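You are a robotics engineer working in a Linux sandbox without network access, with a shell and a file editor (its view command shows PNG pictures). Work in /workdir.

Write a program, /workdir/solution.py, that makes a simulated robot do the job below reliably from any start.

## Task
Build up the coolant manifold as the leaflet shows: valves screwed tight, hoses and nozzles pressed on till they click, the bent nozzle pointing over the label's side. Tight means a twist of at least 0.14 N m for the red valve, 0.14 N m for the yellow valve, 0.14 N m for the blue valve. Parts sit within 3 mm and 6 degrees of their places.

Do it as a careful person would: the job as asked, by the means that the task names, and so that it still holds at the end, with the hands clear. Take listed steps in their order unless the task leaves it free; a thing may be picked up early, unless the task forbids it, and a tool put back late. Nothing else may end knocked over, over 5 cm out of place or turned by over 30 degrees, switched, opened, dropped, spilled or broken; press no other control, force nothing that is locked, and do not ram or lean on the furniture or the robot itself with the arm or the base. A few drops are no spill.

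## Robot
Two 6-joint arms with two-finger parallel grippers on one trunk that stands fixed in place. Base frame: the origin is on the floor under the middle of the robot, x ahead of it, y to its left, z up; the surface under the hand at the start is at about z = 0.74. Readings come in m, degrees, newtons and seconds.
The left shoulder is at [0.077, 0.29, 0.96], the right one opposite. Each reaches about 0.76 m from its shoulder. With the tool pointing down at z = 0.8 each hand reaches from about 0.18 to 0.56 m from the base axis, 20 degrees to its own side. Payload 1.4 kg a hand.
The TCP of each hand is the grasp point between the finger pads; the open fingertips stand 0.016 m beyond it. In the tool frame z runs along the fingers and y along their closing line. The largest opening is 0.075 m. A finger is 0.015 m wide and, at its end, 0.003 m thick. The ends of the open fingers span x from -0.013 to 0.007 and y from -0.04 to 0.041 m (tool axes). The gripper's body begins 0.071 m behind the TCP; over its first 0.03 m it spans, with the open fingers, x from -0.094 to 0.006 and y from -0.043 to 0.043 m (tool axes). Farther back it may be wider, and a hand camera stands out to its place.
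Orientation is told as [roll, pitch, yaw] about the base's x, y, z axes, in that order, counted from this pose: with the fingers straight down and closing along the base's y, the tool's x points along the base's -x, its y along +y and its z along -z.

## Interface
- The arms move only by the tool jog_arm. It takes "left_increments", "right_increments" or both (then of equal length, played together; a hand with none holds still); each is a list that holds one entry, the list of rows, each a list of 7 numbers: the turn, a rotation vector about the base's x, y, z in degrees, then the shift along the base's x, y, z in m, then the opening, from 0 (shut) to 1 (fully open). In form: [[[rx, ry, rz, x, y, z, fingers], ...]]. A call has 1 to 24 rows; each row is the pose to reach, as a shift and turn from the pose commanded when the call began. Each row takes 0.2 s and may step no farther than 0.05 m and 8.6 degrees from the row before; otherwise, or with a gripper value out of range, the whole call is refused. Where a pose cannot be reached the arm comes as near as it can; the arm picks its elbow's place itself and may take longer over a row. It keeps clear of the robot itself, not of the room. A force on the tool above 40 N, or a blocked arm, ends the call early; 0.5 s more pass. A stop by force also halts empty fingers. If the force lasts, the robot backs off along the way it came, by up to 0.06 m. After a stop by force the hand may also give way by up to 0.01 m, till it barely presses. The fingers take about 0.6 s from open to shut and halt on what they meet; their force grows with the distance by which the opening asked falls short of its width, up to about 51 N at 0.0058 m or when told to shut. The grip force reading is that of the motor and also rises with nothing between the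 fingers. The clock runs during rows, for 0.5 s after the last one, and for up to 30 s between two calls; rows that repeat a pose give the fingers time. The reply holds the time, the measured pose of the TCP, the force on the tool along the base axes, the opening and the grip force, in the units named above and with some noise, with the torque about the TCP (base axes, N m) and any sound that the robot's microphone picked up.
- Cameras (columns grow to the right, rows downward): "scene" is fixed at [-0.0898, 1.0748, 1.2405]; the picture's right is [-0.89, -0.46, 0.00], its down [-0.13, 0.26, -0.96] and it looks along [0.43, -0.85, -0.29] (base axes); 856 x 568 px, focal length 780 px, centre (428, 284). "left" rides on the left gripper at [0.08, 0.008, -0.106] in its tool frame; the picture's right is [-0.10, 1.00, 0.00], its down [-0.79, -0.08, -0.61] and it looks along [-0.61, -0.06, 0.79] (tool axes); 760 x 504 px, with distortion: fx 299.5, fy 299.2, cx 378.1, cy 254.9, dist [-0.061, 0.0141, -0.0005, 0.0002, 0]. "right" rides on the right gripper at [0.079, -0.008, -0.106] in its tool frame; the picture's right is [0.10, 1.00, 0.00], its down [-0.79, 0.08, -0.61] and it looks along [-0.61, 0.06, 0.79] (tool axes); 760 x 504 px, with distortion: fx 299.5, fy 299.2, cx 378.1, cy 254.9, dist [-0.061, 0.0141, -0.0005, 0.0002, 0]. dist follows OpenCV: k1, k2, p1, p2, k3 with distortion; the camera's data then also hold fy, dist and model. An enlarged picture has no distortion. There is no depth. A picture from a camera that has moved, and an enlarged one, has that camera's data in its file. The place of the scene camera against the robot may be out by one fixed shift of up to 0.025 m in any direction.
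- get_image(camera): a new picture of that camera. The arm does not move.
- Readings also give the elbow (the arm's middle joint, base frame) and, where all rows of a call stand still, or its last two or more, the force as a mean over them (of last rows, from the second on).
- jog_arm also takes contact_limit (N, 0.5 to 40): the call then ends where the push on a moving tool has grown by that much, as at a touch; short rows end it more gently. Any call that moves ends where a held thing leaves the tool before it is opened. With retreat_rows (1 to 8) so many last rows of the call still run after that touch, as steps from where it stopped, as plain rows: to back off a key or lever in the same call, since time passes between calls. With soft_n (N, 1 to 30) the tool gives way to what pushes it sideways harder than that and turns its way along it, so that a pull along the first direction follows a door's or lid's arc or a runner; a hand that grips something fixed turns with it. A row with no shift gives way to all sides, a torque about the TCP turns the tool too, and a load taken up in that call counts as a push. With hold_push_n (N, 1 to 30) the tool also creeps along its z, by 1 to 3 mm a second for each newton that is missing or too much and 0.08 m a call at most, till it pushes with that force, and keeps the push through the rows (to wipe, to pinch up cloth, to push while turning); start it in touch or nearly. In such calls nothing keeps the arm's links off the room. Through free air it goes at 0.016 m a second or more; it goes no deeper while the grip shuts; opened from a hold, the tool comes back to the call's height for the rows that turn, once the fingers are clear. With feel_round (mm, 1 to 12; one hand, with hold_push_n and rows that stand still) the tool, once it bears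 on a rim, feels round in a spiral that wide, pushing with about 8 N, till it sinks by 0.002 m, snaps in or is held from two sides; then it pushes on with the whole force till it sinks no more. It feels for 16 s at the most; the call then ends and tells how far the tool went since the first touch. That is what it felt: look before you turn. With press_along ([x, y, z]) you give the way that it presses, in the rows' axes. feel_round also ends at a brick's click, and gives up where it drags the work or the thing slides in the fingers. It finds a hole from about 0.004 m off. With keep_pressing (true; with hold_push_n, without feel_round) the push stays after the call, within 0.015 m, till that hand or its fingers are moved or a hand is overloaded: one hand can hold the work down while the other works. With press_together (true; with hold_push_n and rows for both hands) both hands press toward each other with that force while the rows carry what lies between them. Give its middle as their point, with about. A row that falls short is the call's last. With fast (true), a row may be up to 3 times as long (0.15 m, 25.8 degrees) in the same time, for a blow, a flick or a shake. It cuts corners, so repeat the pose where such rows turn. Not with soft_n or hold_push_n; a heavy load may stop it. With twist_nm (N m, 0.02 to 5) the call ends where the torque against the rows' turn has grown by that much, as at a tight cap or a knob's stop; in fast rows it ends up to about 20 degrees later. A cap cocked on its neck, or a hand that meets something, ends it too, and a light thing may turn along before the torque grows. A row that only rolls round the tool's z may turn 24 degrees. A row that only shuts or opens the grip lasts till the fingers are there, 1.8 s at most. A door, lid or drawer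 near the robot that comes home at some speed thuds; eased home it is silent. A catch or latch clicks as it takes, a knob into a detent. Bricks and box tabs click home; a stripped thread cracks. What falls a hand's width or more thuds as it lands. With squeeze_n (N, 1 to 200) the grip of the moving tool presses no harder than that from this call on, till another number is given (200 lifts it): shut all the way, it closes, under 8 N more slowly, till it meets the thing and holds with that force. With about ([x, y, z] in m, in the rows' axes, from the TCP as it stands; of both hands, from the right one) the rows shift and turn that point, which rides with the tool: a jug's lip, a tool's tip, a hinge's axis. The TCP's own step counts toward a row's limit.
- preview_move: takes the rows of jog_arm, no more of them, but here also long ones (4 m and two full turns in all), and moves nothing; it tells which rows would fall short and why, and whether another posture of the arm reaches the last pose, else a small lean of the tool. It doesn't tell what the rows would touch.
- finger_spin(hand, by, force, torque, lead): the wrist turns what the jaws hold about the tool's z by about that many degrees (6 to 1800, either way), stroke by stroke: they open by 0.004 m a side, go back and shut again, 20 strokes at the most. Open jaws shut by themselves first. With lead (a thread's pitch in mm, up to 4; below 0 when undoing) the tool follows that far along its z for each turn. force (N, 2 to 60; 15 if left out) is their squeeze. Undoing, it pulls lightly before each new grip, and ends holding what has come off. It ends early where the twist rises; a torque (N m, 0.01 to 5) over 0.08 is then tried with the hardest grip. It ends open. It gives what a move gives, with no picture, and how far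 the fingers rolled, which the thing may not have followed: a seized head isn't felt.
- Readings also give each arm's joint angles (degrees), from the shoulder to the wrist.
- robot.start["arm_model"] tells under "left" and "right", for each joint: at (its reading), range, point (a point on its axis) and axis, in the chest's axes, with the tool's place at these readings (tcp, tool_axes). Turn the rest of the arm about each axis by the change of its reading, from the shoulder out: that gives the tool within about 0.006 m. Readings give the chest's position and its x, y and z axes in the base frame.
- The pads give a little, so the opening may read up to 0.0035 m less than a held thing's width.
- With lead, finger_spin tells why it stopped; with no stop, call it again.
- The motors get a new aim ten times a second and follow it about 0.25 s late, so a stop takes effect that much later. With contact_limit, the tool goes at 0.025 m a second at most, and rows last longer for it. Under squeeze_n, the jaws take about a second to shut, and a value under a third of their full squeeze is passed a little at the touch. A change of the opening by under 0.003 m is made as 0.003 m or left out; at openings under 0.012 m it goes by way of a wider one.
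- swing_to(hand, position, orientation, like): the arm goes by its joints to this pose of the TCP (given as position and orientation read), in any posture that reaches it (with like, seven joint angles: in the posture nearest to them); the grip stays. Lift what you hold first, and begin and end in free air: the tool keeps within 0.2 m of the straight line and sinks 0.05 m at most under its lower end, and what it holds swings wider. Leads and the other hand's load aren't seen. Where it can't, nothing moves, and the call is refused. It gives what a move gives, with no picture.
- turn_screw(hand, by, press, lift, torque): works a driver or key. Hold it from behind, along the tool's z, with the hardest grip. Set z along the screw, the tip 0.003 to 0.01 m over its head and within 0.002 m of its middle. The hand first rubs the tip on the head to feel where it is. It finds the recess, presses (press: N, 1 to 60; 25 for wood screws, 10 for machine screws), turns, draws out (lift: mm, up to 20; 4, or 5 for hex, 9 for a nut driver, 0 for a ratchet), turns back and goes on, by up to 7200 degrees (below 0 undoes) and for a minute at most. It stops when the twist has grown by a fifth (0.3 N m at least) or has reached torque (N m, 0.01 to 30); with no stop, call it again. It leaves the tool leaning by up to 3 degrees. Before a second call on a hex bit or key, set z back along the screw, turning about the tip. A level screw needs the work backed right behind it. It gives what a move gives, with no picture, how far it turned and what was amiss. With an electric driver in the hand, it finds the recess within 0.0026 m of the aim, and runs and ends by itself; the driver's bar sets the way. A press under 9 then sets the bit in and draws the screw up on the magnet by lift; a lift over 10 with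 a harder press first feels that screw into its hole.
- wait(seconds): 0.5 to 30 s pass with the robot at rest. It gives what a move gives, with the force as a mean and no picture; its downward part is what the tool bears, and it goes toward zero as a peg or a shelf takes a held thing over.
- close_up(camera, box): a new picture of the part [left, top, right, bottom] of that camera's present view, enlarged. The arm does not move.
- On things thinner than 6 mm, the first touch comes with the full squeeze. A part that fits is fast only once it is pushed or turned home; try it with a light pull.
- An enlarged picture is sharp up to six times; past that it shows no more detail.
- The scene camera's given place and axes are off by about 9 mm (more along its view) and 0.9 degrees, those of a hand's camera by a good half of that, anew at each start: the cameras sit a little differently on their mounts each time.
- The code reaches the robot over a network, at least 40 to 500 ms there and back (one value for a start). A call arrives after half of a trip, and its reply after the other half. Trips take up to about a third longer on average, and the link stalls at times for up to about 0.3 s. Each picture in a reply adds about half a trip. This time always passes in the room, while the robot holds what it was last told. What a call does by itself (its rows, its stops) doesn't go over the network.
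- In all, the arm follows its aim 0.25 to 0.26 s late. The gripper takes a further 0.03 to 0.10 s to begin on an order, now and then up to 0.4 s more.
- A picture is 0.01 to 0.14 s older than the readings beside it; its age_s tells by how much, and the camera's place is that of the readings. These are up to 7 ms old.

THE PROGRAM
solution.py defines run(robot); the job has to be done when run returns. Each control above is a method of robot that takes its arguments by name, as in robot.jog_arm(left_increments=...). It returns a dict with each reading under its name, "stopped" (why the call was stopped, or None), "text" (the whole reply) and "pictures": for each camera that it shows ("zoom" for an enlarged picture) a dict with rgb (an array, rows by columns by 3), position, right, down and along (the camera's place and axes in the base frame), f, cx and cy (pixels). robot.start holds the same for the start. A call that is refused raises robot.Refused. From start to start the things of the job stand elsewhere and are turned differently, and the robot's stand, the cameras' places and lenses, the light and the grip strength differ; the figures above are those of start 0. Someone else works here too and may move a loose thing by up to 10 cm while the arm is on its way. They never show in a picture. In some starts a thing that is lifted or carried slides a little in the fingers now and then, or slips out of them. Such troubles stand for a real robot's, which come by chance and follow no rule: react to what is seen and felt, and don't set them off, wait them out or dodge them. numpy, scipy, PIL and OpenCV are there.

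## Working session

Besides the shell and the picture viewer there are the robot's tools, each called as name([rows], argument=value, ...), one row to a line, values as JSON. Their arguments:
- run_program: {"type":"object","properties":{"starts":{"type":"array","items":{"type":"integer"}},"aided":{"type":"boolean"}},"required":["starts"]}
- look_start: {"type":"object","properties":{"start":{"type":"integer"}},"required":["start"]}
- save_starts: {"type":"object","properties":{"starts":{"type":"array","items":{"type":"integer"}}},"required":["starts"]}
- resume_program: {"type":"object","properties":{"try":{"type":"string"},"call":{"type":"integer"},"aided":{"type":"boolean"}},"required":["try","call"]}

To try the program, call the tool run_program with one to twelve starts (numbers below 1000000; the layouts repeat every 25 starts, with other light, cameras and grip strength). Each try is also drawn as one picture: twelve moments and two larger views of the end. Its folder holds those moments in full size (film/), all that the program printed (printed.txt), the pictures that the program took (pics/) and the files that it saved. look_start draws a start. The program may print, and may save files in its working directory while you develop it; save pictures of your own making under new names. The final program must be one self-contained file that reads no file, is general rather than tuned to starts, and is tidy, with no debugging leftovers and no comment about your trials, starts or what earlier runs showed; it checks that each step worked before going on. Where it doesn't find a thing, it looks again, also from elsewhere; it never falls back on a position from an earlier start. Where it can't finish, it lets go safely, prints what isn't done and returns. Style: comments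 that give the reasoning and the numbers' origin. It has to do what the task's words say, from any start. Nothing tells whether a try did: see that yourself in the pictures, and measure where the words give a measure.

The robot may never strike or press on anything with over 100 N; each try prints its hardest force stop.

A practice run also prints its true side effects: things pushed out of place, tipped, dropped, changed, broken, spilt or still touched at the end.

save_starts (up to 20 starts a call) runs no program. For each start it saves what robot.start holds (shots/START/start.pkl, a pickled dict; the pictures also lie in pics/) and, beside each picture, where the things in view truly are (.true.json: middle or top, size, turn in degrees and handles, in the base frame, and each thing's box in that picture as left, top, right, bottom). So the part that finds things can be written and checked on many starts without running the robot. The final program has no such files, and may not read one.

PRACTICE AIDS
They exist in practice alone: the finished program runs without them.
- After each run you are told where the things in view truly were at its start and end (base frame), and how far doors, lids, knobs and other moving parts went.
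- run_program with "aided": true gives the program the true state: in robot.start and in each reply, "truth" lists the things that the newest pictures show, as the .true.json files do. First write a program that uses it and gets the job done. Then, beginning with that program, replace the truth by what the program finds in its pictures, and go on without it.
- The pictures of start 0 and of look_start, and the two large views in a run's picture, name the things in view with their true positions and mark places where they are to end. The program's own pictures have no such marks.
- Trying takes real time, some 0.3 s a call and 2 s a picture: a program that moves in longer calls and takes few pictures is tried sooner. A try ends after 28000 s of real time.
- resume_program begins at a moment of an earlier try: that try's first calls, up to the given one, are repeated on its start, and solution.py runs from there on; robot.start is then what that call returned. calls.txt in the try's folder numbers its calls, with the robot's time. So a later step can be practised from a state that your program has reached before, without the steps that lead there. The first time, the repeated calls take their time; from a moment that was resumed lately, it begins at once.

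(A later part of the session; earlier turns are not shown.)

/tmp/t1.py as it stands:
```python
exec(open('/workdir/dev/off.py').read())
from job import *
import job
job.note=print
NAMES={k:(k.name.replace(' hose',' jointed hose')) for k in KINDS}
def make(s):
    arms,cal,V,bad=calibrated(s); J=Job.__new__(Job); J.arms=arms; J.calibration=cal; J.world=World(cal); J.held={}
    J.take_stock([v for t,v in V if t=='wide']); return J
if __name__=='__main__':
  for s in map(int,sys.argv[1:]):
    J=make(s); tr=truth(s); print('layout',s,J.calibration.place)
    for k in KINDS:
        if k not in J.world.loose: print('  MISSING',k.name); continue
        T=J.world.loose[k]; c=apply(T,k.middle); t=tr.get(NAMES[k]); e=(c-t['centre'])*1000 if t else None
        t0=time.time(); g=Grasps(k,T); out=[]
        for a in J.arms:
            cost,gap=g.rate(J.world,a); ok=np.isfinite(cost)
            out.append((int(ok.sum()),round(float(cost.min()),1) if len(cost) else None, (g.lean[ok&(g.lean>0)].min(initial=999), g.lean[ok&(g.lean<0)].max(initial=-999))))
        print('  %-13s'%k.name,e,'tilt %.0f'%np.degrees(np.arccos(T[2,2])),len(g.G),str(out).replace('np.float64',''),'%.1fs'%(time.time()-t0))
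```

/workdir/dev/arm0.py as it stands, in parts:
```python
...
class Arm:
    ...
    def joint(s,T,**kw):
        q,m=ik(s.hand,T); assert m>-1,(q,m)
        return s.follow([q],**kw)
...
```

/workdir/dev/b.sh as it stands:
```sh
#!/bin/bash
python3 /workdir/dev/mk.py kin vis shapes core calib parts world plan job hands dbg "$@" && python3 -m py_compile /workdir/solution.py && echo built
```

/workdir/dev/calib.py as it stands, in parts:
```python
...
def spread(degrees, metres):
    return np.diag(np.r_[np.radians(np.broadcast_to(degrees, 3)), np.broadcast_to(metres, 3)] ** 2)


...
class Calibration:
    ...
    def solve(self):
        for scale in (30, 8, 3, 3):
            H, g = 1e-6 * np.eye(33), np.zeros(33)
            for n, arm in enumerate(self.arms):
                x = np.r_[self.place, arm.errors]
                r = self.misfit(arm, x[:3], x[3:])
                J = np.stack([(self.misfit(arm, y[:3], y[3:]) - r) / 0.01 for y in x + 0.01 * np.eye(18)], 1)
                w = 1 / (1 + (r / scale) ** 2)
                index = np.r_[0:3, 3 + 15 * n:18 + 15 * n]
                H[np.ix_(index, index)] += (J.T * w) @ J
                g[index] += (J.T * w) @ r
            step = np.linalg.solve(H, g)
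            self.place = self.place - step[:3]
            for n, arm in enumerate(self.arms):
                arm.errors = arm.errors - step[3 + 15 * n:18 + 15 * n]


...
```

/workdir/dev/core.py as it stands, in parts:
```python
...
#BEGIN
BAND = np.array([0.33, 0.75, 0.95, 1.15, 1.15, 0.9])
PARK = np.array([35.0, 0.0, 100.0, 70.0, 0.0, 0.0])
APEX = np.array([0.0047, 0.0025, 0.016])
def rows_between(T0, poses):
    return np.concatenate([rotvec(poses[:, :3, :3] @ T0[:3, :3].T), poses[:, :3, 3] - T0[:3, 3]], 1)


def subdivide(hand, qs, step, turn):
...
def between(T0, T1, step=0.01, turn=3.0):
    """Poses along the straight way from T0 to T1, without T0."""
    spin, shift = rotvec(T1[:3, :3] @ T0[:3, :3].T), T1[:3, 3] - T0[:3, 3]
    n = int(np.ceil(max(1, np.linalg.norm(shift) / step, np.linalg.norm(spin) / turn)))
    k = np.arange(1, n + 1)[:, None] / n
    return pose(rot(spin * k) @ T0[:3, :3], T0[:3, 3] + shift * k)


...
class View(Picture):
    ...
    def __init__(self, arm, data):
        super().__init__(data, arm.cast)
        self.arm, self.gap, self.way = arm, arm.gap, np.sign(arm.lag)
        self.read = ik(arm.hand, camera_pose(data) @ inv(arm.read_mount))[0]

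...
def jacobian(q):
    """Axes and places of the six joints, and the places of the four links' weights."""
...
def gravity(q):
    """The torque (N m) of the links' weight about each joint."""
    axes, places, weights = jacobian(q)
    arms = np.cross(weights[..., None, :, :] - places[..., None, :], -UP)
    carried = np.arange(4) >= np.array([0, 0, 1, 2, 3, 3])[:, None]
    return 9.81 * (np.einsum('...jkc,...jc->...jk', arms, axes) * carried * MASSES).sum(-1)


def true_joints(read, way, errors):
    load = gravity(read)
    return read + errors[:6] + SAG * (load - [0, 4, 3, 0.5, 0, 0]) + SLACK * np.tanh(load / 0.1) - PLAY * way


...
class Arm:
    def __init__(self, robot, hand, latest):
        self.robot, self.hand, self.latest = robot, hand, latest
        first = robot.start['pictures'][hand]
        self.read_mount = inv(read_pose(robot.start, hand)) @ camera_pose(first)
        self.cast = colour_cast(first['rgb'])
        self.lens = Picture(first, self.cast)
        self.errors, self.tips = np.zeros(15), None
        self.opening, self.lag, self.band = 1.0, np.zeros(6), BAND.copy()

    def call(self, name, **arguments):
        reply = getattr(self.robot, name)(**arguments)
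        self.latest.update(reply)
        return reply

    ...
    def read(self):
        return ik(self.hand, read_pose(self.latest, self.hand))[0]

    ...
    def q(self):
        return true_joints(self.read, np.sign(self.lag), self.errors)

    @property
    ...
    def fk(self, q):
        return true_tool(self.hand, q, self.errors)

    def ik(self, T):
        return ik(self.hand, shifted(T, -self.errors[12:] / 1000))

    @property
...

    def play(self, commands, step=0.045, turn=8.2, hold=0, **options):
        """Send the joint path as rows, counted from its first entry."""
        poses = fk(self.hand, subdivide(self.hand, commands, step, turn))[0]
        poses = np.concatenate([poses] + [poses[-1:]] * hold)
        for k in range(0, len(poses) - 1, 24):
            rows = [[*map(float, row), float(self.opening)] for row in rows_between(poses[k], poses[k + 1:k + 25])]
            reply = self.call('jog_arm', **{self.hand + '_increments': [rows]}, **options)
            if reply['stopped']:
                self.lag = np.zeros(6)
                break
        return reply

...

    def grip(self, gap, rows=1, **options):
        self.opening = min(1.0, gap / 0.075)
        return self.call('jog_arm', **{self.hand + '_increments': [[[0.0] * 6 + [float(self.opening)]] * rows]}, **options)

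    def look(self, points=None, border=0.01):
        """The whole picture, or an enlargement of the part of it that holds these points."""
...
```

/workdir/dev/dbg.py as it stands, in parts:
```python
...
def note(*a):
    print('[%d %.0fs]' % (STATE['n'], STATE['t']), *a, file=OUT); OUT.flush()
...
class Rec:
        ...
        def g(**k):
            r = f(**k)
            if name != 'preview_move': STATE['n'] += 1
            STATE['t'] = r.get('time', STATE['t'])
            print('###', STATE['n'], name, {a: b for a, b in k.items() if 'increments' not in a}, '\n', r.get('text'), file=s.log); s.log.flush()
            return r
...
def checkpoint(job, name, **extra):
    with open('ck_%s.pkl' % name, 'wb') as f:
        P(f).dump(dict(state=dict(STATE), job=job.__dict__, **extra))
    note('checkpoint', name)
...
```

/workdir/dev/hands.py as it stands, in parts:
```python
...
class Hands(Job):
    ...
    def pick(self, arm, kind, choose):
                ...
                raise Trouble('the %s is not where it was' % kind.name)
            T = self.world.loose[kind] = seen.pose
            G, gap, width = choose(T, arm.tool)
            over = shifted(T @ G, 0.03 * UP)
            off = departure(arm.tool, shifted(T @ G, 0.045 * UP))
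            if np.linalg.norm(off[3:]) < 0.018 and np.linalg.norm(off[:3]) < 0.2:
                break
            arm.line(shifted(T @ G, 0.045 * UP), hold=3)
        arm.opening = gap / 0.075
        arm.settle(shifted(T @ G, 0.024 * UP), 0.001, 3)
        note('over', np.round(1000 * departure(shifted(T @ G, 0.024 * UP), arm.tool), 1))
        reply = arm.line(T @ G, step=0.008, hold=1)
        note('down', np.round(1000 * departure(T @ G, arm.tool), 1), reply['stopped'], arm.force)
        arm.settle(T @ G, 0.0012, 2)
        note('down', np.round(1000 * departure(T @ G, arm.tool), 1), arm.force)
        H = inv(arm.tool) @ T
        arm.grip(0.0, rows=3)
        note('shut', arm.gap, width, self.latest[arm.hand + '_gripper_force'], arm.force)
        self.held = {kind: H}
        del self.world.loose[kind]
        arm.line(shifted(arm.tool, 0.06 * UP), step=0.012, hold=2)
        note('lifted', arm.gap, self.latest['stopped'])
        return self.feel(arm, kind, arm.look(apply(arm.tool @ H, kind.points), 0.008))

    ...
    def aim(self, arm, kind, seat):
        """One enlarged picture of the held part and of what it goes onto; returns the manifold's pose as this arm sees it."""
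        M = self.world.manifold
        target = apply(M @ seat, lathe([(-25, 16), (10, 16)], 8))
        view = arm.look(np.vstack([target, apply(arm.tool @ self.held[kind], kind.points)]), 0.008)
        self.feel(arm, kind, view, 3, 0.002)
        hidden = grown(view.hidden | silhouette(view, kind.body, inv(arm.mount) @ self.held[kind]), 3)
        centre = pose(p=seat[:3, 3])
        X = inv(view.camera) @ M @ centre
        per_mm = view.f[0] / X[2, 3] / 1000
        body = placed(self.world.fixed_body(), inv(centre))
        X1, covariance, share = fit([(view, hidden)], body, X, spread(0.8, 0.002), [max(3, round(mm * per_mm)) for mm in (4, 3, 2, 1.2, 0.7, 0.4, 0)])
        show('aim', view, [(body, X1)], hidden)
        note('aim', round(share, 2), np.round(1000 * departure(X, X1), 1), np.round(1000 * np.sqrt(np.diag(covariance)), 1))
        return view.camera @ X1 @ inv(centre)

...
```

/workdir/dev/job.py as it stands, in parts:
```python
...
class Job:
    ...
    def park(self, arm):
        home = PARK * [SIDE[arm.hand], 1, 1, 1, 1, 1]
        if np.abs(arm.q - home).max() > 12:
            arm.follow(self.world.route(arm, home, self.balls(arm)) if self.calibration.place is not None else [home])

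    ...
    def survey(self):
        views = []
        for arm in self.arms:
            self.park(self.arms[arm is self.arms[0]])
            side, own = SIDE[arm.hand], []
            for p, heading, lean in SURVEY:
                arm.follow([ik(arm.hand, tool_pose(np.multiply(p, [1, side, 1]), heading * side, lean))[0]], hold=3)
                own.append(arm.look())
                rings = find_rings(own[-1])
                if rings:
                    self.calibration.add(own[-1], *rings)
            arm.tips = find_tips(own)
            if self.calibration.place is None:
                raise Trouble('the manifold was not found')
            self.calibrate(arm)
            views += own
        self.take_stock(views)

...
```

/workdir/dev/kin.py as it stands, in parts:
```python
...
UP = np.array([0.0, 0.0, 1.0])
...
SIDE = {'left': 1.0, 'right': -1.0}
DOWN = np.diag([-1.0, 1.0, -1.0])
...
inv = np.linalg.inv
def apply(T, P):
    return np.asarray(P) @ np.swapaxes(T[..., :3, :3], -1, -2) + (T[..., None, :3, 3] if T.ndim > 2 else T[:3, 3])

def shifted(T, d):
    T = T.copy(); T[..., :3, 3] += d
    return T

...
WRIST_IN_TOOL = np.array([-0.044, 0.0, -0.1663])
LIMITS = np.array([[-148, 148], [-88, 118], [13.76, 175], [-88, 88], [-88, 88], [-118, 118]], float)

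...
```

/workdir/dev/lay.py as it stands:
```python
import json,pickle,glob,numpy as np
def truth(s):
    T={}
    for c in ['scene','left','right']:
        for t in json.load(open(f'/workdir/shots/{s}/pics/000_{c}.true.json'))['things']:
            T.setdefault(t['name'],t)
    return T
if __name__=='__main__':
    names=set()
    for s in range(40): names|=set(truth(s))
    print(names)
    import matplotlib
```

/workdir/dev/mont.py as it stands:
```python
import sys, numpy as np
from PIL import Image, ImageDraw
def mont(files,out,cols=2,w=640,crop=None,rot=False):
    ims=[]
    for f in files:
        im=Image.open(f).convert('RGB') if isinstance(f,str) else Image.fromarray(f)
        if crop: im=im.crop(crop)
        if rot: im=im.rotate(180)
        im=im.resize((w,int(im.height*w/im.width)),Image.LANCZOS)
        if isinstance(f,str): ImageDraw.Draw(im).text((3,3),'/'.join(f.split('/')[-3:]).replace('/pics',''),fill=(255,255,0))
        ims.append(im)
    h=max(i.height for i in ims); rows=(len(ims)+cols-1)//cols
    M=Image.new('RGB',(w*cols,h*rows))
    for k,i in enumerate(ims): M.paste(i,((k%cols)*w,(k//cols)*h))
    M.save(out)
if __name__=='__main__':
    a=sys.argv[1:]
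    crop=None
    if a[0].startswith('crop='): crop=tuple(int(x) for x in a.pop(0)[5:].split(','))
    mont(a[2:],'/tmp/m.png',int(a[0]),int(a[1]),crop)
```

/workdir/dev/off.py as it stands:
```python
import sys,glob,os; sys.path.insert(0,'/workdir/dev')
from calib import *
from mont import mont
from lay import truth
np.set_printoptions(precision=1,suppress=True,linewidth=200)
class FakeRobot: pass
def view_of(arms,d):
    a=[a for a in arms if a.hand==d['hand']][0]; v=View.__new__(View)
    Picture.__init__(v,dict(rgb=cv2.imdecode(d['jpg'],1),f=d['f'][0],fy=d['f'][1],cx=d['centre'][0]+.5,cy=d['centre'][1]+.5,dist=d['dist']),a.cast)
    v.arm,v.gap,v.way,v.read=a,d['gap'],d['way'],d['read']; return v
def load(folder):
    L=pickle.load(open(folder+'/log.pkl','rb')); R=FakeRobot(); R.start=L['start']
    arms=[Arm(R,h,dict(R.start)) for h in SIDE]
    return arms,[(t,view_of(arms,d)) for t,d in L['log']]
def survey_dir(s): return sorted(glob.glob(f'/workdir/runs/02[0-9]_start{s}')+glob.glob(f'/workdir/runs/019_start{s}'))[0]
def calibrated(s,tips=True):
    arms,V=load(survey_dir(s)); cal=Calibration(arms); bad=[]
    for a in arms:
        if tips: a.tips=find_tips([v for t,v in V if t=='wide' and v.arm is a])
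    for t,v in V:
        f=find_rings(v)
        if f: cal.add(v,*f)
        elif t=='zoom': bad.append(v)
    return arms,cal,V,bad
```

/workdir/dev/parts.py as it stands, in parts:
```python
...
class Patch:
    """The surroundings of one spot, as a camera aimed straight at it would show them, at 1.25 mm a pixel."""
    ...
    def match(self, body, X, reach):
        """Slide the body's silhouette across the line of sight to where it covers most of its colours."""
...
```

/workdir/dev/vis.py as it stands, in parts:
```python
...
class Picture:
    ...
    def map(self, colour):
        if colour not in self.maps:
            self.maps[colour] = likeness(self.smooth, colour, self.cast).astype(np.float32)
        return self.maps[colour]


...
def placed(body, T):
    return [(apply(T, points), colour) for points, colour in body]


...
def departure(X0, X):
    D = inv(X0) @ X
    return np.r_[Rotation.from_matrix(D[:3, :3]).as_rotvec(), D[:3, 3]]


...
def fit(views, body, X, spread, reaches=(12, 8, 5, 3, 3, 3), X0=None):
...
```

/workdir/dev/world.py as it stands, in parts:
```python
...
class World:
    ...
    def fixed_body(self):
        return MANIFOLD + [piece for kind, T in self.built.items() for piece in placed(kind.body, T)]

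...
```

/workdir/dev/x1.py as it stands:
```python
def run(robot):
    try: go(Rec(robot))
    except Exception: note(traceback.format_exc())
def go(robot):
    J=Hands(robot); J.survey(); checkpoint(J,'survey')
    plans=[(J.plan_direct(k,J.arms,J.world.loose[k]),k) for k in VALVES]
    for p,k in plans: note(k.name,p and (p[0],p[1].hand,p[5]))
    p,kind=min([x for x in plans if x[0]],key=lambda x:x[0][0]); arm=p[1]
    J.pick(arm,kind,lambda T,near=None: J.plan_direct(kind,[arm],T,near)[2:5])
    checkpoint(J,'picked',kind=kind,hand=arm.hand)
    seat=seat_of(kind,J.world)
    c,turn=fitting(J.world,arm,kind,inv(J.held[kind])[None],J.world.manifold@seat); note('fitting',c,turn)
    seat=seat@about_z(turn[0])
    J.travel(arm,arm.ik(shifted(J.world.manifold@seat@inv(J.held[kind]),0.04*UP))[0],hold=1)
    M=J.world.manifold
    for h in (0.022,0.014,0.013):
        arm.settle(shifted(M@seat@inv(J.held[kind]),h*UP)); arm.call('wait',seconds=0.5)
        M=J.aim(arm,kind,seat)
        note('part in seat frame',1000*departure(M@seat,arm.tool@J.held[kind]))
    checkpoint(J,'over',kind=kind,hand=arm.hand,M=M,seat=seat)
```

```bash
cd /workdir/runs; cat 022_start*/out.txt; cat > /tmp/t4.py <<'E'
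exec(open('/workdir/dev/off.py').read())
import core
np.set_printoptions(precision=2,suppress=True,linewidth=220)
for s in (2,6,0,33):
    L=pickle.load(open(f'/workdir/runs/022_start{s}/log.pkl','rb'))
    for h in SIDE:
        C=np.array([x[1][h][0] for x in L]); Q=np.array([x[1][h][1] for x in L]); tag=[x[0] for x in L]
        lag=C-Q; dq=np.diff(Q,axis=0,prepend=Q[:1]); g=core.gravity(Q)
        if s==2 and h=='left':
            for i in range(45): print('%-18s'%str(tag[i]),dq[i],lag[i])
        w=np.array([t=='wait' for t in tag]); print(s,h,'creep in waits rms',np.sqrt((dq[w]**2).mean(0)),'max',np.abs(dq[w]).max(0))
        for j in range(6):
            m=(np.abs(dq[:,j])>0.3)&~w; sg=np.sign(dq[m,j])
            A=np.c_[np.ones(m.sum()),sg,g[m,j],sg*np.abs(g[m,j])]; x=np.linalg.lstsq(A,lag[m,j],rcond=None)[0]; x2=np.linalg.lstsq(A[:,:2],lag[m,j],rcond=None)[0]
            print('   J%d'%(j+1),m.sum(),x2,'sd %.2f'%(lag[m,j]-A[:,:2]@x2).std(),x,'sd %.2f'%(lag[m,j]-A@x).std())
E
python3 /tmp/t4.py
```

```text
[161 280s] stopped in row 4 (right hand): the arm was blocked; the commanded pose is now the measured one
swing              [0. 0. 0. 0. 0. 0.] [ 0.09 -0.92  0.87 -1.24  0.02  0.78]
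('big', 11, 2)     [ -6.38   1.97  17.6  -23.35 -22.14  69.64] [-0.53  0.91  0.83 -1.31 -0.91  0.8 ]
wait               [ 0.    0.02 -0.    0.04  0.06  0.07] [-0.53  0.89  0.84 -1.35 -0.96  0.73]
('small', 1, 0)    [-0.01 -0.05  0.04 -0.02  0.02  0.09] [-0.52  1.18 -1.2   1.17 -0.18  0.34]
('small', 2, 2)    [ 0.02  1.94 -0.12  1.58 -1.8  -1.24] [-0.14  0.84 -0.28  1.59 -0.88 -0.93]
('small', 1, 2)    [-0.03  2.94 -1.5   0.51  0.7  -0.21] [-0.1   0.7  -1.28  1.38  0.92 -0.42]
wait               [ 0.01  0.02 -0.06 -0.    0.09 -0.  ] [-0.11  0.68 -1.22  1.38  0.83 -0.42]
('small', 1, 2)    [-0.91 -0.02 -0.04  1.94  2.43 -0.64] [-0.45  0.06 -1.19  1.44  0.89 -0.58]
('small', 4, 0)    [-0.01 -0.07 -0.07 -0.58  3.25 -3.43] [-0.29 -1.47 -1.12 -1.48  1.14 -0.65]
('small', 2, 1)    [-1.62 -0.03 -0.07 -0.99  0.68  2.16] [-0.42 -1.2  -0.75 -1.29  0.76  0.69]
wait               [-0.02  0.01 -0.06 -0.    0.02  0.18] [-0.4  -1.22 -0.68 -1.29  0.74  0.51]
('small', 1, 1)    [-0.43  0.04 -0.02 -0.12 -0.07 -1.3 ] [-0.37  0.75 -0.96 -1.17  0.01 -0.69]
('small', 2, 1)    [-0.03 -0.58  0.1  -0.06  0.01  1.89] [-0.34 -1.47  0.94 -0.31 -0.    0.93]
('small', 1, 2)    [-1.34 -0.05  0.03  0.02  0.9   3.48] [-0.25 -1.42  0.61 -0.63  1.09  0.94]
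wait               [-0.02 -0.04  0.08 -0.06  0.01  0.08] [-0.23 -1.38  0.53 -0.57  1.08  0.86]
('big', 14, 0)     [ 29.85  -3.51  -0.6   -4.47  42.56 -14.5 ] [ 0.34 -1.52 -1.35 -1.21  1.59 -0.95]
('small', 2, 2)    [ 0.01 -0.97 -0.21 -0.08  0.78 -3.85] [ 0.33 -1.19 -1.44 -0.83  1.11 -0.59]
wait               [ 0.01 -0.08  0.02 -0.1   0.02 -0.05] [ 0.32 -1.11 -1.46 -0.73  1.09 -0.54]
('small', 4, 2)    [ 0.1  -1.38 -3.64 -2.64  1.01  0.07] [ 0.23 -1.33 -1.33 -1.59  0.88 -0.31]
('small', 2, 2)    [-0.92  0.04 -0.03 -0.02  0.13 -1.23] [-0.6  -0.73 -0.5   0.42  0.45 -1.08]
wait               [-0.05 -0.04  0.01 -0.04 -0.07 -0.16] [-0.55 -0.69 -0.51  0.47  0.52 -0.92]
('small', 4, 2)    [-0.02  0.01  0.45 -1.49 -0.01  1.28] [-0.53 -0.69  1.04 -1.55  0.53  0.3 ]
('small', 1, 2)    [ 0.45 -0.72  2.25 -3.12  1.82 -1.06] [ 0.27 -1.57  1.29 -1.93  0.71 -1.14]
('small', 1, 0)    [-0.67 -2.3   3.85 -3.21 -1.27 -0.48] [-0.81 -1.27  0.94 -2.22 -1.51 -0.65]
wait               [-0.09  0.02 -0.04 -0.64 -0.56 -0.06] [-0.73 -1.29  0.97 -1.58 -0.95 -0.59]
('small', 2, 0)    [-0.22 -0.05 -0.77 -0.6  -2.16 -0.2 ] [-0.51 -1.24 -1.75 -1.28 -1.3  -0.69]
('small', 2, 0)    [-1.68 -0.04 -0.16  0.16 -0.62 -1.74] [-0.57 -1.21 -1.29  1.06 -0.98 -0.95]
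('small', 1, 0)    [ 0.81 -2.95 -2.62  0.25 -1.59 -0.22] [ 0.36 -1.05 -1.17  1.62 -1.38  0.07]
('big', 8, 2)      [-31.42  35.69 -42.17  30.55 -35.67  10.85] [-0.07  1.01 -1.42  1.4  -0.97  0.57]
('small', 2, 0)    [ 0.33  0.16 -2.93  0.27 -2.45  0.01] [ 0.6   1.48 -1.98  1.13 -1.02  0.26]
wait               [ 0.05  0.11 -0.28  0.11 -0.28  0.04] [ 0.55  1.38 -1.7   1.02 -0.75  0.21]
('small', 1, 1)    [ 0.98  0.34  0.06 -0.07  1.52 -2.85] [ 0.57  1.27  0.24  0.29  1.23 -0.43]
('small', 4, 1)    [-0.35 -0.01  1.38  0.05  0.35 -1.77] [-0.33  1.28  0.86  0.24  0.88 -0.66]
wait               [-0.    0.06 -0.03  0.08  0.03 -0.12] [-0.32  1.23  0.89  0.16  0.84 -0.54]
('small', 1, 1)    [ 0.45  1.46  2.29  2.35 -0.07  0.08] [ 0.47  1.37  0.59  1.32  0.91 -0.62]
('small', 1, 2)    [-0.89  1.38  0.97  0.13 -0.   -3.45] [-0.38  1.59  0.42  1.49  0.91 -0.67]
wait               [ 0.    0.05 -0.02  0.06  0.06 -0.01] [-0.39  1.54  0.44  1.43  0.85 -0.66]
('small', 2, 2)    [-0.27 -0.01 -0.1   3.09 -0.09  0.57] [-0.52 -0.44  0.55  0.84  0.64  0.78]
('small', 2, 1)    [ 0.02 -1.49  0.63  0.34 -0.    0.79] [-0.4  -1.76  0.72  1.3  -0.16  0.29]
('small', 1, 0)    [-1.14 -1.57 -0.01  3.   -0.01  0.  ] [-0.51 -1.78  0.73  1.8  -0.44 -0.01]
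wait               [-0.02 -0.07  0.03  0.67 -0.   -0.  ] [-0.49 -1.71  0.7   1.13 -0.44 -0.01]
('small', 2, 0)    [-0.83 -3.07  0.07  3.09  0.06 -0.04] [-0.66 -1.44  0.32  1.55  0.3  -0.76]
wait               [-0.08 -0.05  0.02  0.31 -0.03 -0.01] [-0.58 -1.39  0.3   1.24  0.33 -0.75]
('big', 15, 0)     [ 41.57 -14.56  21.04  -8.78  62.09  43.28] [ 0.29 -1.8   1.14 -1.56  1.19  0.64]
('small', 2, 0)    [-0.35 -2.23  2.04 -0.05 -0.22  3.08] [-0.37 -1.57  1.11  0.49 -1.1   1.06]
2 left creep in waits rms [0.04 0.05 0.11 0.18 0.18 0.11] max [0.1  0.11 0.47 0.67 0.69 0.37]
   J1 71 [-0.05  0.49] sd 0.18 [-0.05  0.49  0.    0.  ] sd 0.18
   J2 66 [-0.18  1.09] sd 0.30 [-0.03  0.33 -0.03  0.15] sd 0.16
   J3 70 [-0.26  1.2 ] sd 0.24 [ 0.1   0.55 -0.07  0.13] sd 0.23
   J4 66 [0.   1.48] sd 0.26 [0.01 1.35 0.1  0.33] sd 0.24
   J5 90 [-0.    1.02] sd 0.22 [-0.01  1.06 -0.15 -0.19] sd 0.22
   J6 88 [-0.06  0.72] sd 0.23 [-0.09  0.72 -3.94 -0.2 ] sd 0.23
2 right creep in waits rms [0.06 0.09 0.09 0.14 0.21 0.17] max [0.19 0.48 0.36 0.6  0.76 0.51]
   J1 73 [-0.04  0.37] sd 0.16 [-0.04  0.37  0.    0.  ] sd 0.16
   J2 50 [-0.04  1.25] sd 0.32 [ 0.15  0.56 -0.06  0.15] sd 0.19
   J3 84 [-0.16  0.96] sd 0.23 [-0.34  0.83  0.04  0.03] sd 0.23
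   J4 84 [-0.08  1.05] sd 0.36 [-0.04  0.91 -0.15  0.31] sd 0.34
   J5 75 [0.01 1.12] sd 0.22 [ 0.02  1.14  0.03 -0.18] sd 0.22
   J6 75 [-0.02  1.04] sd 0.27 [-0.02  1.01  0.27  2.24] sd 0.27
6 left creep in waits rms [0.03 0.07 0.15 0.16 0.14 0.3 ] max [0.08 0.27 0.8  0.54 0.57 1.43]
   J1 75 [-0.01  0.37] sd 0.15 [-0.01  0.37  0.    0.  ] sd 0.15
   J2 57 [-0.16  1.37] sd 0.33 [-0.07  0.59 -0.03  0.13] sd 0.20
   J3 73 [-0.2   0.99] sd 0.27 [ 0.2   0.16 -0.09  0.18] sd 0.27
   J4 66 [0.08 1.33] sd 0.42 [ 0.09  1.26 -0.04  0.33] sd 0.41
   J5 72 [0.04 1.29] sd 0.26 [ 0.02  1.22 -0.16  0.39] sd 0.25
   J6 84 [0.02 1.01] sd 0.34 [ 0.03  1.09  3.17 -6.02] sd 0.34
6 right creep in waits rms [0.04 0.05 0.1  0.22 0.14 0.25] max [0.14 0.13 0.5  0.73 0.42 1.47]
   J1 89 [0.08 0.35] sd 0.14 [0.08 0.35 0.   0.  ] sd 0.14
   J2 61 [-0.2   1.25] sd 0.33 [-0.04  0.17 -0.03  0.18] sd 0.17
   J3 81 [-0.12  1.07] sd 0.27 [ 0.04  1.22 -0.03 -0.03] sd 0.27
   J4 78 [-0.16  1.14] sd 0.34 [-0.09  1.1  -0.13  0.04] sd 0.33
   J5 68 [0.03 1.18] sd 0.21 [ 0.02  1.16 -0.08  0.22] sd 0.21
   J6 85 [0.07 0.97] sd 0.28 [ 0.08  0.94 -2.98  1.37] sd 0.28
0 left creep in waits rms [0.02 0.06 0.08 0.25 0.12 0.11] max [0.07 0.15 0.19 1.45 0.44 0.4 ]
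   J1 68 [-0.06  0.33] sd 0.12 [-0.06  0.33  0.    0.  ] sd 0.12
   J2 45 [-0.09  1.27] sd 0.36 [ 0.06  0.54 -0.04  0.14] sd 0.18
   J3 73 [-0.19  1.  ] sd 0.25 [-0.95  0.95  0.16  0.01] sd 0.25
   J4 76 [0.   1.11] sd 0.49 [ 0.12  1.09 -0.21  0.01] sd 0.49
   J5 79 [-0.01  1.31] sd 0.25 [ 0.    1.26 -0.26  0.19] sd 0.24
   J6 82 [-0.    0.84] sd 0.37 [ 0.01  0.87  1.72 -1.43] sd 0.37
0 right creep in waits rms [0.03 0.07 0.11 0.14 0.07 0.21] max [0.07 0.31 0.61 0.51 0.28 1.11]
   J1 76 [0.06 0.42] sd 0.18 [0.06 0.42 0.   0.  ] sd 0.18
   J2 65 [-0.01  1.11] sd 0.51 [-0.22  0.84  0.04  0.05] sd 0.49
   J3 89 [-0.17  0.8 ] sd 0.47 [ 0.64  0.13 -0.17  0.14] sd 0.47
   J4 88 [-0.06  0.84] sd 0.94 [ 0.09  0.88 -0.32 -0.08] sd 0.93
   J5 76 [0.05 1.22] sd 0.27 [-0.01  1.13 -0.32  0.54] sd 0.26
   J6 84 [0.05 1.03] sd 0.29 [ 0.05  1.02 -0.83  0.78] sd 0.29
33 left creep in waits rms [0.04 0.06 0.09 0.17 0.18 0.23] max [0.11 0.22 0.36 0.96 0.86 1.35]
   J1 78 [-0.01  0.34] sd 0.15 [-0.01  0.34  0.    0.  ] sd 0.15
   J2 59 [-0.02  1.24] sd 0.34 [-0.04  0.39 -0.02  0.15] sd 0.19
   J3 74 [-0.23  1.03] sd 0.30 [ 0.08 -0.37 -0.07  0.31] sd 0.29
   J4 71 [0.03 1.03] sd 0.29 [ 0.08  0.92 -0.29  0.53] sd 0.26
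   J5 80 [-0.02  1.15] sd 0.27 [-0.06  1.15 -0.5   0.07] sd 0.26
   J6 92 [-0.03  0.77] sd 0.31 [-0.01  0.79 -7.36 -0.05] sd 0.30
33 right creep in waits rms [0.04 0.05 0.1  0.16 0.14 0.12] max [0.14 0.14 0.29 0.65 0.72 0.39]
   J1 76 [0.05 0.37] sd 0.15 [0.05 0.37 0.   0.  ] sd 0.15
   J2 53 [-0.09  1.14] sd 0.29 [-0.25  0.34  0.01  0.14] sd 0.18
   J3 81 [-0.13  1.04] sd 0.29 [ 0.61  0.59 -0.16  0.1 ] sd 0.29
   J4 80 [-0.09  1.27] sd 0.48 [-0.06  1.26 -0.13  0.01] sd 0.48
   J5 69 [0.07 1.04] sd 0.23 [ 0.07  1.02 -0.12  0.13] sd 0.22
   J6 81 [0.07 1.  ] sd 0.22 [ 0.07  1.04 -1.7  -3.52] sd 0.22
```

```bash
cat > /tmp/t4.py <<'E'
exec(open('/workdir/dev/off.py').read())
np.set_printoptions(precision=2,suppress=True,linewidth=220)
L=pickle.load(open(f'/workdir/runs/022_start0/log.pkl','rb'))
for x in L[-14:]: print(x[0],x[1]['right'][0],x[1]['right'][0]-x[1]['right'][1],x[1]['right'][2])
a,cal,V,bad=calibrated(0); print([x.errors for x in a])
E
python3 /tmp/t4.py; tail -25 /workdir/runs/022_start0/replies.txt | head -8; python3 - <<'E'
import pickle
print(pickle.load(open('/workdir/shots/0/start.pkl','rb'))['arm_model']['right'])
E
```

```text
('big', 12, 2) [  7.19 -22.03 144.74   0.97  14.57 -11.18] [ 0.68 -1.03  0.88 -1.18 -0.95 -1.05] [1.2 0.3 0.8]
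wait [  7.19 -22.03 144.74   0.97  14.57 -11.18] [ 0.67 -1.09  0.9  -1.14 -0.93 -0.85] [ 0.8  0.6 -0.1]
('small', 1, 2) [  7.19 -24.03 141.24   2.97  12.57 -13.18] [ 0.55 -1.17 -0.66  0.94 -1.2  -0.97] [-0.2  0.2 -1.5]
wait [  7.19 -24.03 141.24   2.97  12.57 -13.18] [ 0.51 -1.18 -0.57  0.84 -1.24 -0.99] [-0.3 -0.9 -1.3]
('small', 1, 0) [  6.19 -25.63 143.24   5.47  15.07 -12.88] [-0.15 -1.09  1.2   1.6   1.07 -0.68] [1.3 1.2 0.4]
('small', 2, 1) [  7.44 -23.63 141.24   5.47  14.77 -13.68] [ 0.48  0.45 -1.02  1.27  0.7  -1.02] [-0.7  0.3 -1.3]
wait [  7.44 -23.63 141.24   5.47  14.77 -13.68] [ 0.44  0.46 -0.98  1.26  0.65 -0.98] [-0.8 -0.4 -1.5]
('small', 2, 1) [  9.19 -22.99 138.74   2.97  15.57 -13.98] [ 0.36  0.69 -1.44 -0.97  0.87 -0.96] [-0.7 -0.2 -1.5]
('small', 1, 0) [  8.19 -22.99 136.24   3.77  18.07 -14.78] [-0.18  0.42 -1.11  0.06  1.52 -1.04] [-1.1 -0.4 -1.2]
('small', 1, 0) [  8.19 -23.23 139.74   3.47  17.77 -14.48] [-0.05  0.54  1.1  -0.54  0.85 -0.57] [0.2 0.3 0.3]
('small', 2, 2) [  9.19 -22.59 139.74   0.97  14.27 -14.78] [ 0.45  0.82  0.87 -1.37 -1.13 -0.88] [0.7 0.5 0.7]
wait [  9.19 -22.59 139.74   0.97  14.27 -14.78] [ 0.46  0.83  0.82 -1.31 -1.04 -0.83] [-0.6 -0.3  0.1]
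('small', 2, 2) [  9.04 -24.59 140.54   0.67  16.27 -12.28] [ 0.18 -1.01  1.08 -1.1   0.46  0.86] [1.5 0.1 0.3]
('small', 4, 0) [ 10.04 -25.23 137.04  -1.83  15.47 -11.48] [ 0.77 -1.04 -1.75 -1.09 -0.26  0.96] [-0.2 -0.3  0. ]
[array([ -0.47,   0.29,   0.6 ,   1.52,  -0.26,   2.66,  -0.21,   0.17,   0.47,  -3.35,  -0.94,  12.27, -13.14,   1.45,   3.61]), array([ -0.06,  -0.98,  -1.45,  12.3 ,  -2.15,  -1.15,   0.5 ,  -0.22,  -0.15,   7.33,  -1.42,   0.54,  13.14,  -1.45, -26.29])]
chest axes: [[1.0, 0.0, 0.0], [0.0, 1.0, 0.0], [0.0, 0.0, 1.0]]
### 161 jog_arm {} 
 time: 280.3
left_position: [0.4492, 0.3658, 0.9513]
left_orientation: [15.9, 26.3, -82.9]
left_force: [-0.6, -0.5, -1.0]
left_torque: [0.01, -0.01, -0.03]
left_finger_gap: 0.075
{'at': [34.75, 21.13, 0.0, 80.7, 76.77, 89.29, 33.75], 'range': [[-148.0, 173.0], [-88.0, 118.0], [0.0, 0.0], [2.0, 175.0], [-88.0, 88.0], [2.0, 178.0], [-118.0, 118.0]], 'point': [[0.06, -0.3, -0.0409], [0.0764, -0.2886, 0.0], [0.0764, -0.2886, 0.0], [0.1546, -0.2343, 0.2462], [0.3617, -0.0906, 0.2547], [0.3957, -0.0671, 0.1817], [0.3637, -0.0887, 0.1454]], 'axis': [[0.0, 0.0, 1.0], [-0.5701, 0.8216, 0.0], [0.0, 0.0, 0.0], [-0.5701, 0.8216, 0.0], [-0.5701, 0.8216, 0.0], [-0.8214, -0.5699, -0.0244], [0.0129, 0.0241, -0.9996]], 'slides': [False, False, False, False, False, False, False], 'tcp': [0.3214, -0.0864, 0.0139], 'tool_axes': [[-0.9998, -0.0176, -0.0133], [-0.0179, 0.9996, 0.0239], [0.0129, 0.0241, -0.9996]]}
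```

```bash
cat > /tmp/t4.py <<'E'
exec(open('/workdir/dev/off.py').read())
np.set_printoptions(precision=2,suppress=True,linewidth=220)
L=pickle.load(open(f'/workdir/runs/022_start0/log.pkl','rb'))
print(len(L))
for x in L[-3:]: print(x[0],x[2],x[1]['right'][0],x[1]['right'][1],x[1]['right'][2])
big=[x for x in L if np.abs(x[1]['right'][0]-x[1]['right'][1]).max()>2.5]
for x in big: print(x[0],x[1]['right'][0],x[1]['right'][0]-x[1]['right'][1])
E
python3 /tmp/t4.py; tail -22 /workdir/runs/022_start0/replies.txt;  grep -v "^left_\|^right_\|^chest\|^ time\|^###\|joints allow" /workdir/runs/022_start*/replies.txt | sort | uniq -c | head
```

```text
160
wait None [  9.19 -22.59 139.74   0.97  14.27 -14.78] [  8.73 -23.42 138.92   2.27  15.3  -13.95] [-0.6 -0.3  0.1]
('small', 2, 2) None [  9.04 -24.59 140.54   0.67  16.27 -12.28] [  8.86 -23.58 139.46   1.77  15.8  -13.14] [1.5 0.1 0.3]
('small', 4, 0) stopped in row 4 (right hand): the arm was blocked; the commanded pose is now the measured one [ 10.04 -25.23 137.04  -1.83  15.47 -11.48] [  9.27 -24.19 138.78  -0.74  15.72 -12.45] [-0.2 -0.3  0. ]
('small', 2, 0) [  7.44  52.71  54.84  73.56  18.81 -20.57] [-0.51  1.71 -1.3   2.57 -1.16 -0.97]
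('small', 2, 2) [  5.69  53.35  54.84  73.86  21.31 -20.57] [-0.3   1.28 -0.48  3.22  1.35 -0.68]
wait [  5.69  53.35  54.84  73.86  21.31 -20.57] [-0.28  1.22 -0.37  3.18  1.35 -0.67]
('big', 16, 0) [-17.44 -22.58 150.9    2.17   5.4   27.32] [ 0.46 -1.19  1.02 -2.64 -1.39 -1.22]
('big', 5, 0) [-13.04  -9.52 127.    32.96  24.96  59.7 ] [ 0.86  1.09 -0.9   2.46  2.13  2.54]
left_position: [0.4492, 0.3658, 0.9513]
left_orientation: [15.9, 26.3, -82.9]
left_force: [-0.6, -0.5, -1.0]
left_torque: [0.01, -0.01, -0.03]
left_finger_gap: 0.075
left_gripper_force: 0.2
left_joint angles: [7.9, 18.5, 0.0, 99.6, 51.8, 118.8, -81.4]
left_elbow: [0.1631, 0.2859, 1.2101]
right_position: [0.418, -0.2965, 1.0205]
right_orientation: [-38.0, -60.4, 34.1]
right_force: [-0.2, -0.3, 0.0]
right_torque: [0.0, -0.01, -0.02]
right_finger_gap: 0.075
right_gripper_force: 0.0
right_joint angles: [9.3, -24.2, 0.0, 138.8, -0.8, 105.7, -12.4]
right_elbow: [-0.0272, -0.314, 1.2012]
left joints allow a turn about the tool's z of: [30.0, -210.0]
right joints allow a turn about the tool's z of: [130.0, -100.0]
chest position: [-0.0001, 0.0, 0.96]
chest axes: [[1.0, 0.0, 0.0], [0.0, 1.0, 0.0], [0.0, 0.0, 1.0]]
stops so far: 1
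stopped in row 4 (right hand): the arm was blocked; the commanded pose is now the measured one
      1 /workdir/runs/022_start0/replies.txt:stopped in row 4 (right hand): the arm was blocked; the commanded pose is now the measured one
      1 /workdir/runs/022_start0/replies.txt:stops so far: 1
```

```bash
cd /workdir/dev; python3 - <<'E'
s=open('core.py').read()
s=s.replace("BAND = np.array([0.33, 0.75, 0.95, 1.15, 1.15, 0.9])\n","""BAND = np.array([0.37, 0.42, 0.45, 1.15, 1.15, 0.9])
DRAG = np.array([0, 0.15, 0.125, 0, 0, 0])
BIAS = np.array([0, -0.025, -0.035, 0, -0.15, 0])
STIFFNESS = np.radians([80, 80, 80, 10, 10, 10])
SUBSETS = np.array(list(itertools.product((0, 1), repeat=6)), float)
""")
s=s.replace("self.arm, self.gap, self.way = arm, arm.gap, np.sign(arm.lag)","self.arm, self.gap, self.way = arm, arm.gap, arm.way")
s=s.replace("self.opening, self.lag, self.band = 1.0, np.zeros(6), BAND.copy()","self.opening, self.command = 1.0, self.read\n        self.band, self.bias = BAND.copy(), np.zeros(6)")
s=s.replace("""        return true_joints(self.read, np.sign(self.lag), self.errors)
""","""        return true_joints(self.read, self.way, self.errors)

    def friction(self, q):
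        \"\"\"The middle and the half width of the band within which the command moves without moving the joint.\"\"\"
        load = gravity(q)
        return self.bias + BIAS * load, self.band + DRAG * np.abs(load)

    @property
    def way(self):
        read = self.read
        middle, band = self.friction(read)
        return np.clip((self.command - read - middle) / band, -1, 1)
""")
s=s.replace("""        return ik(self.hand, shifted(T, -self.errors[12:] / 1000))
""","""        q, margin = ik(self.hand, shifted(T, -self.errors[12:] / 1000))
        read = q - self.errors[:6]
        return q, np.minimum(margin, np.minimum(read - LIMITS[:, 0], LIMITS[:, 1] - read).min(-1))
""")
a=s.index("    def play("); b=s.index("    def grip(")
s=s[:a]+'''    def anchor(self, q):
        """Swing to a pose given outright. Rows count from the last command, so from now on that is known exactly."""
        T = fk(self.hand, q)[0]
        angles = Rotation.from_matrix(T[:3, :3] @ DOWN).as_euler('xyz', degrees=True)
        reply = self.call('swing_to', hand=self.hand, position=T[:3, 3].tolist(), orientation=angles.tolist())
        self.command = self.read if reply['stopped'] else np.array(q, float)

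    def play(self, commands, step=0.045, turn=8.2, hold=0, **options):
        """Send a path of joint commands as rows."""
        path = subdivide(self.hand, [self.command] + list(commands), step, turn)
        path = np.concatenate([path] + [path[-1:]] * hold)
        poses = fk(self.hand, path)[0]
        for k in range(0, len(poses) - 1, 24):
            rows = [[*map(float, row), float(self.opening)] for row in rows_between(poses[k], poses[k + 1:k + 25])]
            reply = self.call('jog_arm', **{self.hand + '_increments': [rows]}, **options)
            self.command = self.read if reply['stopped'] else path[k + len(rows)]
            if reply['stopped']:
                break
        return reply

    def follow(self, qs, **options):
        """Take the true joints through these angles; each command leads by the friction that it has to overcome."""
        start, read, way = self.q, self.read, self.way
        at, lag, commands = start, self.command - read, []
        for q in qs:
            moves = np.abs(q - at) > 0.03
            wanted = np.where(moves, np.sign(q - at), way)
            middle, band = self.friction(q)
            anew = moves & ((wanted * way < 0.6) | (np.abs(q - start) > 3) | (np.abs(lag - middle) > 2 * band))
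            lag, at, way = np.where(anew, middle + wanted * band, lag), np.where(moves, q, at), wanted
            commands.append(at - (true_joints(at - self.errors[:6], way, self.errors) - at + self.errors[:6]) + lag)
        reply = self.play(commands, **options)
        miss = self.command - self.read - middle - way * band
        if not reply['stopped'] and options.get('hold') and np.abs(miss).max() < 1.2:
            miss *= moves & (np.abs(at - start) > 1)
            self.bias, self.band = self.bias + 0.15 * miss, np.clip(self.band + 0.15 * way * miss, 0.4 * BAND, 1.8 * BAND)
        return reply

    def line(self, T, step=0.02, turn=5.0, **options):
        return self.follow(self.ik(between(self.tool, T, step, turn))[0], **options)

    def nearest(self, T, point=np.zeros(3), give=0.05):
        """Joint angles that bring this point of the tool to where T has it. A joint that has to turn back lands
        0.22 degrees off, one that goes on 0.07, so joints stay still where a small turn of the tool does as well
        (a turn counts as the way it makes at a lever of give)."""
        q, tool = self.q, self.tool
        axes, places, _ = jacobian(q)
        J = np.radians(np.c_[np.cross(axes, tool[:3, :3] @ point - places), give * axes]).T
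        exact = self.ik(T)[0] - q
        moves = (np.linalg.pinv(J * SUBSETS[:, None]) @ (J @ exact)) * SUBSETS
        scatter = np.where(np.sign(moves) * self.way > 0.6, 0.07, 0.22) * SUBSETS
        cost = (((moves - exact) @ J.T) ** 2).sum(1) + scatter ** 2 @ (J ** 2).sum(0)
        return q + moves[cost.argmin()]

    def miss(self, T, point=np.zeros(3)):
        return apply(self.tool, point) - apply(T, point)

    def settle(self, T, point=np.zeros(3), tolerance=0.0008, tries=4, **options):
        """Go the short way to T, and on till the readings agree."""
        for _ in range(tries):
            q = self.nearest(T, point)
            turned = np.linalg.norm(departure(T, self.tool)[:3])
            if np.linalg.norm(self.miss(T, point)) < tolerance and turned < 0.03 or np.abs(q - self.q).max() < 0.03:
                break
            steps = 1 + int(np.linalg.norm(self.miss(T, point)) / 0.012)
            if self.follow(np.linspace(self.q, q, steps + 1)[1:], hold=2, **options)['stopped']:
                return False
        return True

'''+s[b:]
s=s.replace("""        return self.call('jog_arm', **{self.hand + '_increments': [[[0.0] * 6 + [float(self.opening)]] * rows]}, **options)
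""","""        return self.play([self.command] * rows, **options)
""")
open('core.py','w').write(s)
s=open('kin.py').read().replace("[13.76, 175], [-88, 88]","[13.76, 175], [-88, 81]"); open('kin.py','w').write(s)
s=open('calib.py').read()
s=s.replace("""                w = 1 / (1 + (r / scale) ** 2)
""","""                w = 1 / (1 + (r / scale) ** 2)
                count = 6 * len(self.sightings[arm])
                if count:
                    w[-count:] /= np.repeat(1 + ((r[-count:].reshape(-1, 6) ** 2).sum(1) / (3 * scale) ** 2) ** 2, 6)
""")
open('calib.py','w').write(s)
s=open('job.py').read()
s=s.replace("""        views = []
        for arm in self.arms:
            self.park(self.arms[arm is self.arms[0]])
""","""        views = []
        for arm in self.arms[::-1]:
            arm.anchor(PARK * [SIDE[arm.hand], 1, 1, 1, 1, 1])
        for arm in self.arms:
            self.park(self.arms[arm is self.arms[0]])
""")
open('job.py','w').write(s)
s=open('hands.py').read()
a=s.index("        arm.opening = gap / 0.075\n"); b=s.index("        H = inv(arm.tool) @ T")
s=s[:a]+'''        arm.opening = gap / 0.075
        for height, tolerance, tries in ((0.02, 0.003, 2), (0.007, 0.003, 1), (0.0, 0.0013, 2)):
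            arm.settle(shifted(T @ G, height * UP), tolerance=tolerance, tries=tries)
            note('down', np.round(1000 * arm.miss(shifted(T @ G, height * UP)), 1), self.latest['stopped'], arm.force)
'''+s[b:]
s=s.replace("body = placed(self.world.fixed_body(), inv(centre))\n","""body = placed([piece for piece in self.world.fixed_body() if piece[1]], inv(centre))
""").replace("X1, covariance, share = fit([(view, hidden)], body, X, spread(0.8, 0.002), [max(3, round(mm * per_mm)) for mm in (4, 3, 2, 1.2, 0.7, 0.4, 0)])",
"X1, covariance, share = fit([(view, hidden)], body, Patch(view, X[:3, 3], hidden).match(body, X, 8)[1], spread(0.8, 0.003),\n                                    [max(3, round(mm * per_mm)) for mm in (3, 2, 1.2, 0.7, 0.4, 0)], X)")
open('hands.py','w').write(s)
s=open('x1.py').read()
a=s.index("    for h in (0.022"); b=s.index("    checkpoint(J,'over'")
s=s[:a]+'''    for h in (0.022,0.013):
        H=J.held[kind]; T=shifted(M@seat@inv(H),h*UP)
        arm.settle(T,H[:3,3],tolerance=0.003 if h>0.02 else 0.001); note('settled',1000*arm.miss(T,H[:3,3]))
        M=J.aim(arm,kind,seat)
        note('part in seat frame',1000*departure(M@seat,arm.tool@J.held[kind]))
'''+s[b:]+'''    H=J.held[kind]
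    for h in (0.010,0.007,0.004,0.001,-0.002):
        T=shifted(M@seat@inv(H),h*UP); arm.settle(T,H[:3,3],tolerance=0.0008,tries=3 if h>0.009 else 1)
        note(h,'part in seat frame',1000*departure(M@seat,arm.tool@H),arm.force,arm.way,J.latest['stopped'])
    M=J.aim(arm,kind,seat); note('part in seat frame',1000*departure(M@seat,arm.tool@J.held[kind]))
    checkpoint(J,'in',kind=kind,hand=arm.hand,M=M,seat=seat)
    arm.grip(0.04,rows=3); arm.call('wait',seconds=1.0); arm.look()
'''
open('x1.py','w').write(s)
E
cat > /tmp/t5.py <<'E'
exec(open('/tmp/t1.py').read().split("if __name__")[0])
for s in (0,1,2):
    arms,cal,V,bad=calibrated(s); print(cal.place,[a.errors for a in arms])
a=arms[0]; a.command=a.read; print(a.q, a.nearest(shifted(a.tool,[0.002,0,-0.003]))-a.q, a.nearest(shifted(a.tool,[0.002,0,-0.03]))-a.q)
E
python3 /tmp/t5.py; ./b.sh x1
```

```text
[453.6  73.2  -0.4] [array([ -0.4,   0.3,   0.6,   1.5,  -0.3,   2.7,  -0.2,   0.2,   0.5,  -3.4,  -0.9,  12.3, -13.1,   1.7,   3.6]), array([ -0.1,  -0.6,  -1.1,  11.7,  -2.3,  -1.4,   0.5,  -0.4,  -0.2,   7.7,  -1.4,   0.8,  13.1,  -1.7, -23. ])]
[516.7 -77.5   0. ] [array([ 0.4, -0.4,  1.3,  2.5,  0.6, -0.1, -0. , -0.1,  0.6, -1.7,  4.5,  4.7,  7.6, -0.8, -0.1]), array([-0.1,  0.2,  0. ,  0.7, -1.2, -1.3, -0.1, -0.2, -0.5, -2.4,  2.2,  1. , -7.6,  0.8,  0.2])]
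[525.   23.5   0.1] [array([-0.3,  0.1,  0.5, -1.6, -1. , -1.9, -0. , -0.7,  1.1,  3.4, -1.1,  4. , -4.9,  0.2,  0. ]), array([ 0. , -0.2,  0.7,  0.7, -1.9, -1.5, -0.2, -0.5,  0.1,  6.5, -1. , -0.2,  4.9, -0.2,  0.7])]
[-28.6  11.5  95.3  71.6  -0.2 -29.9] [ 0.   0.6  0.  -0.4 -0.3  0. ] [ 0.   0.   6.7 -7.8 -0.3  0. ]
built
```

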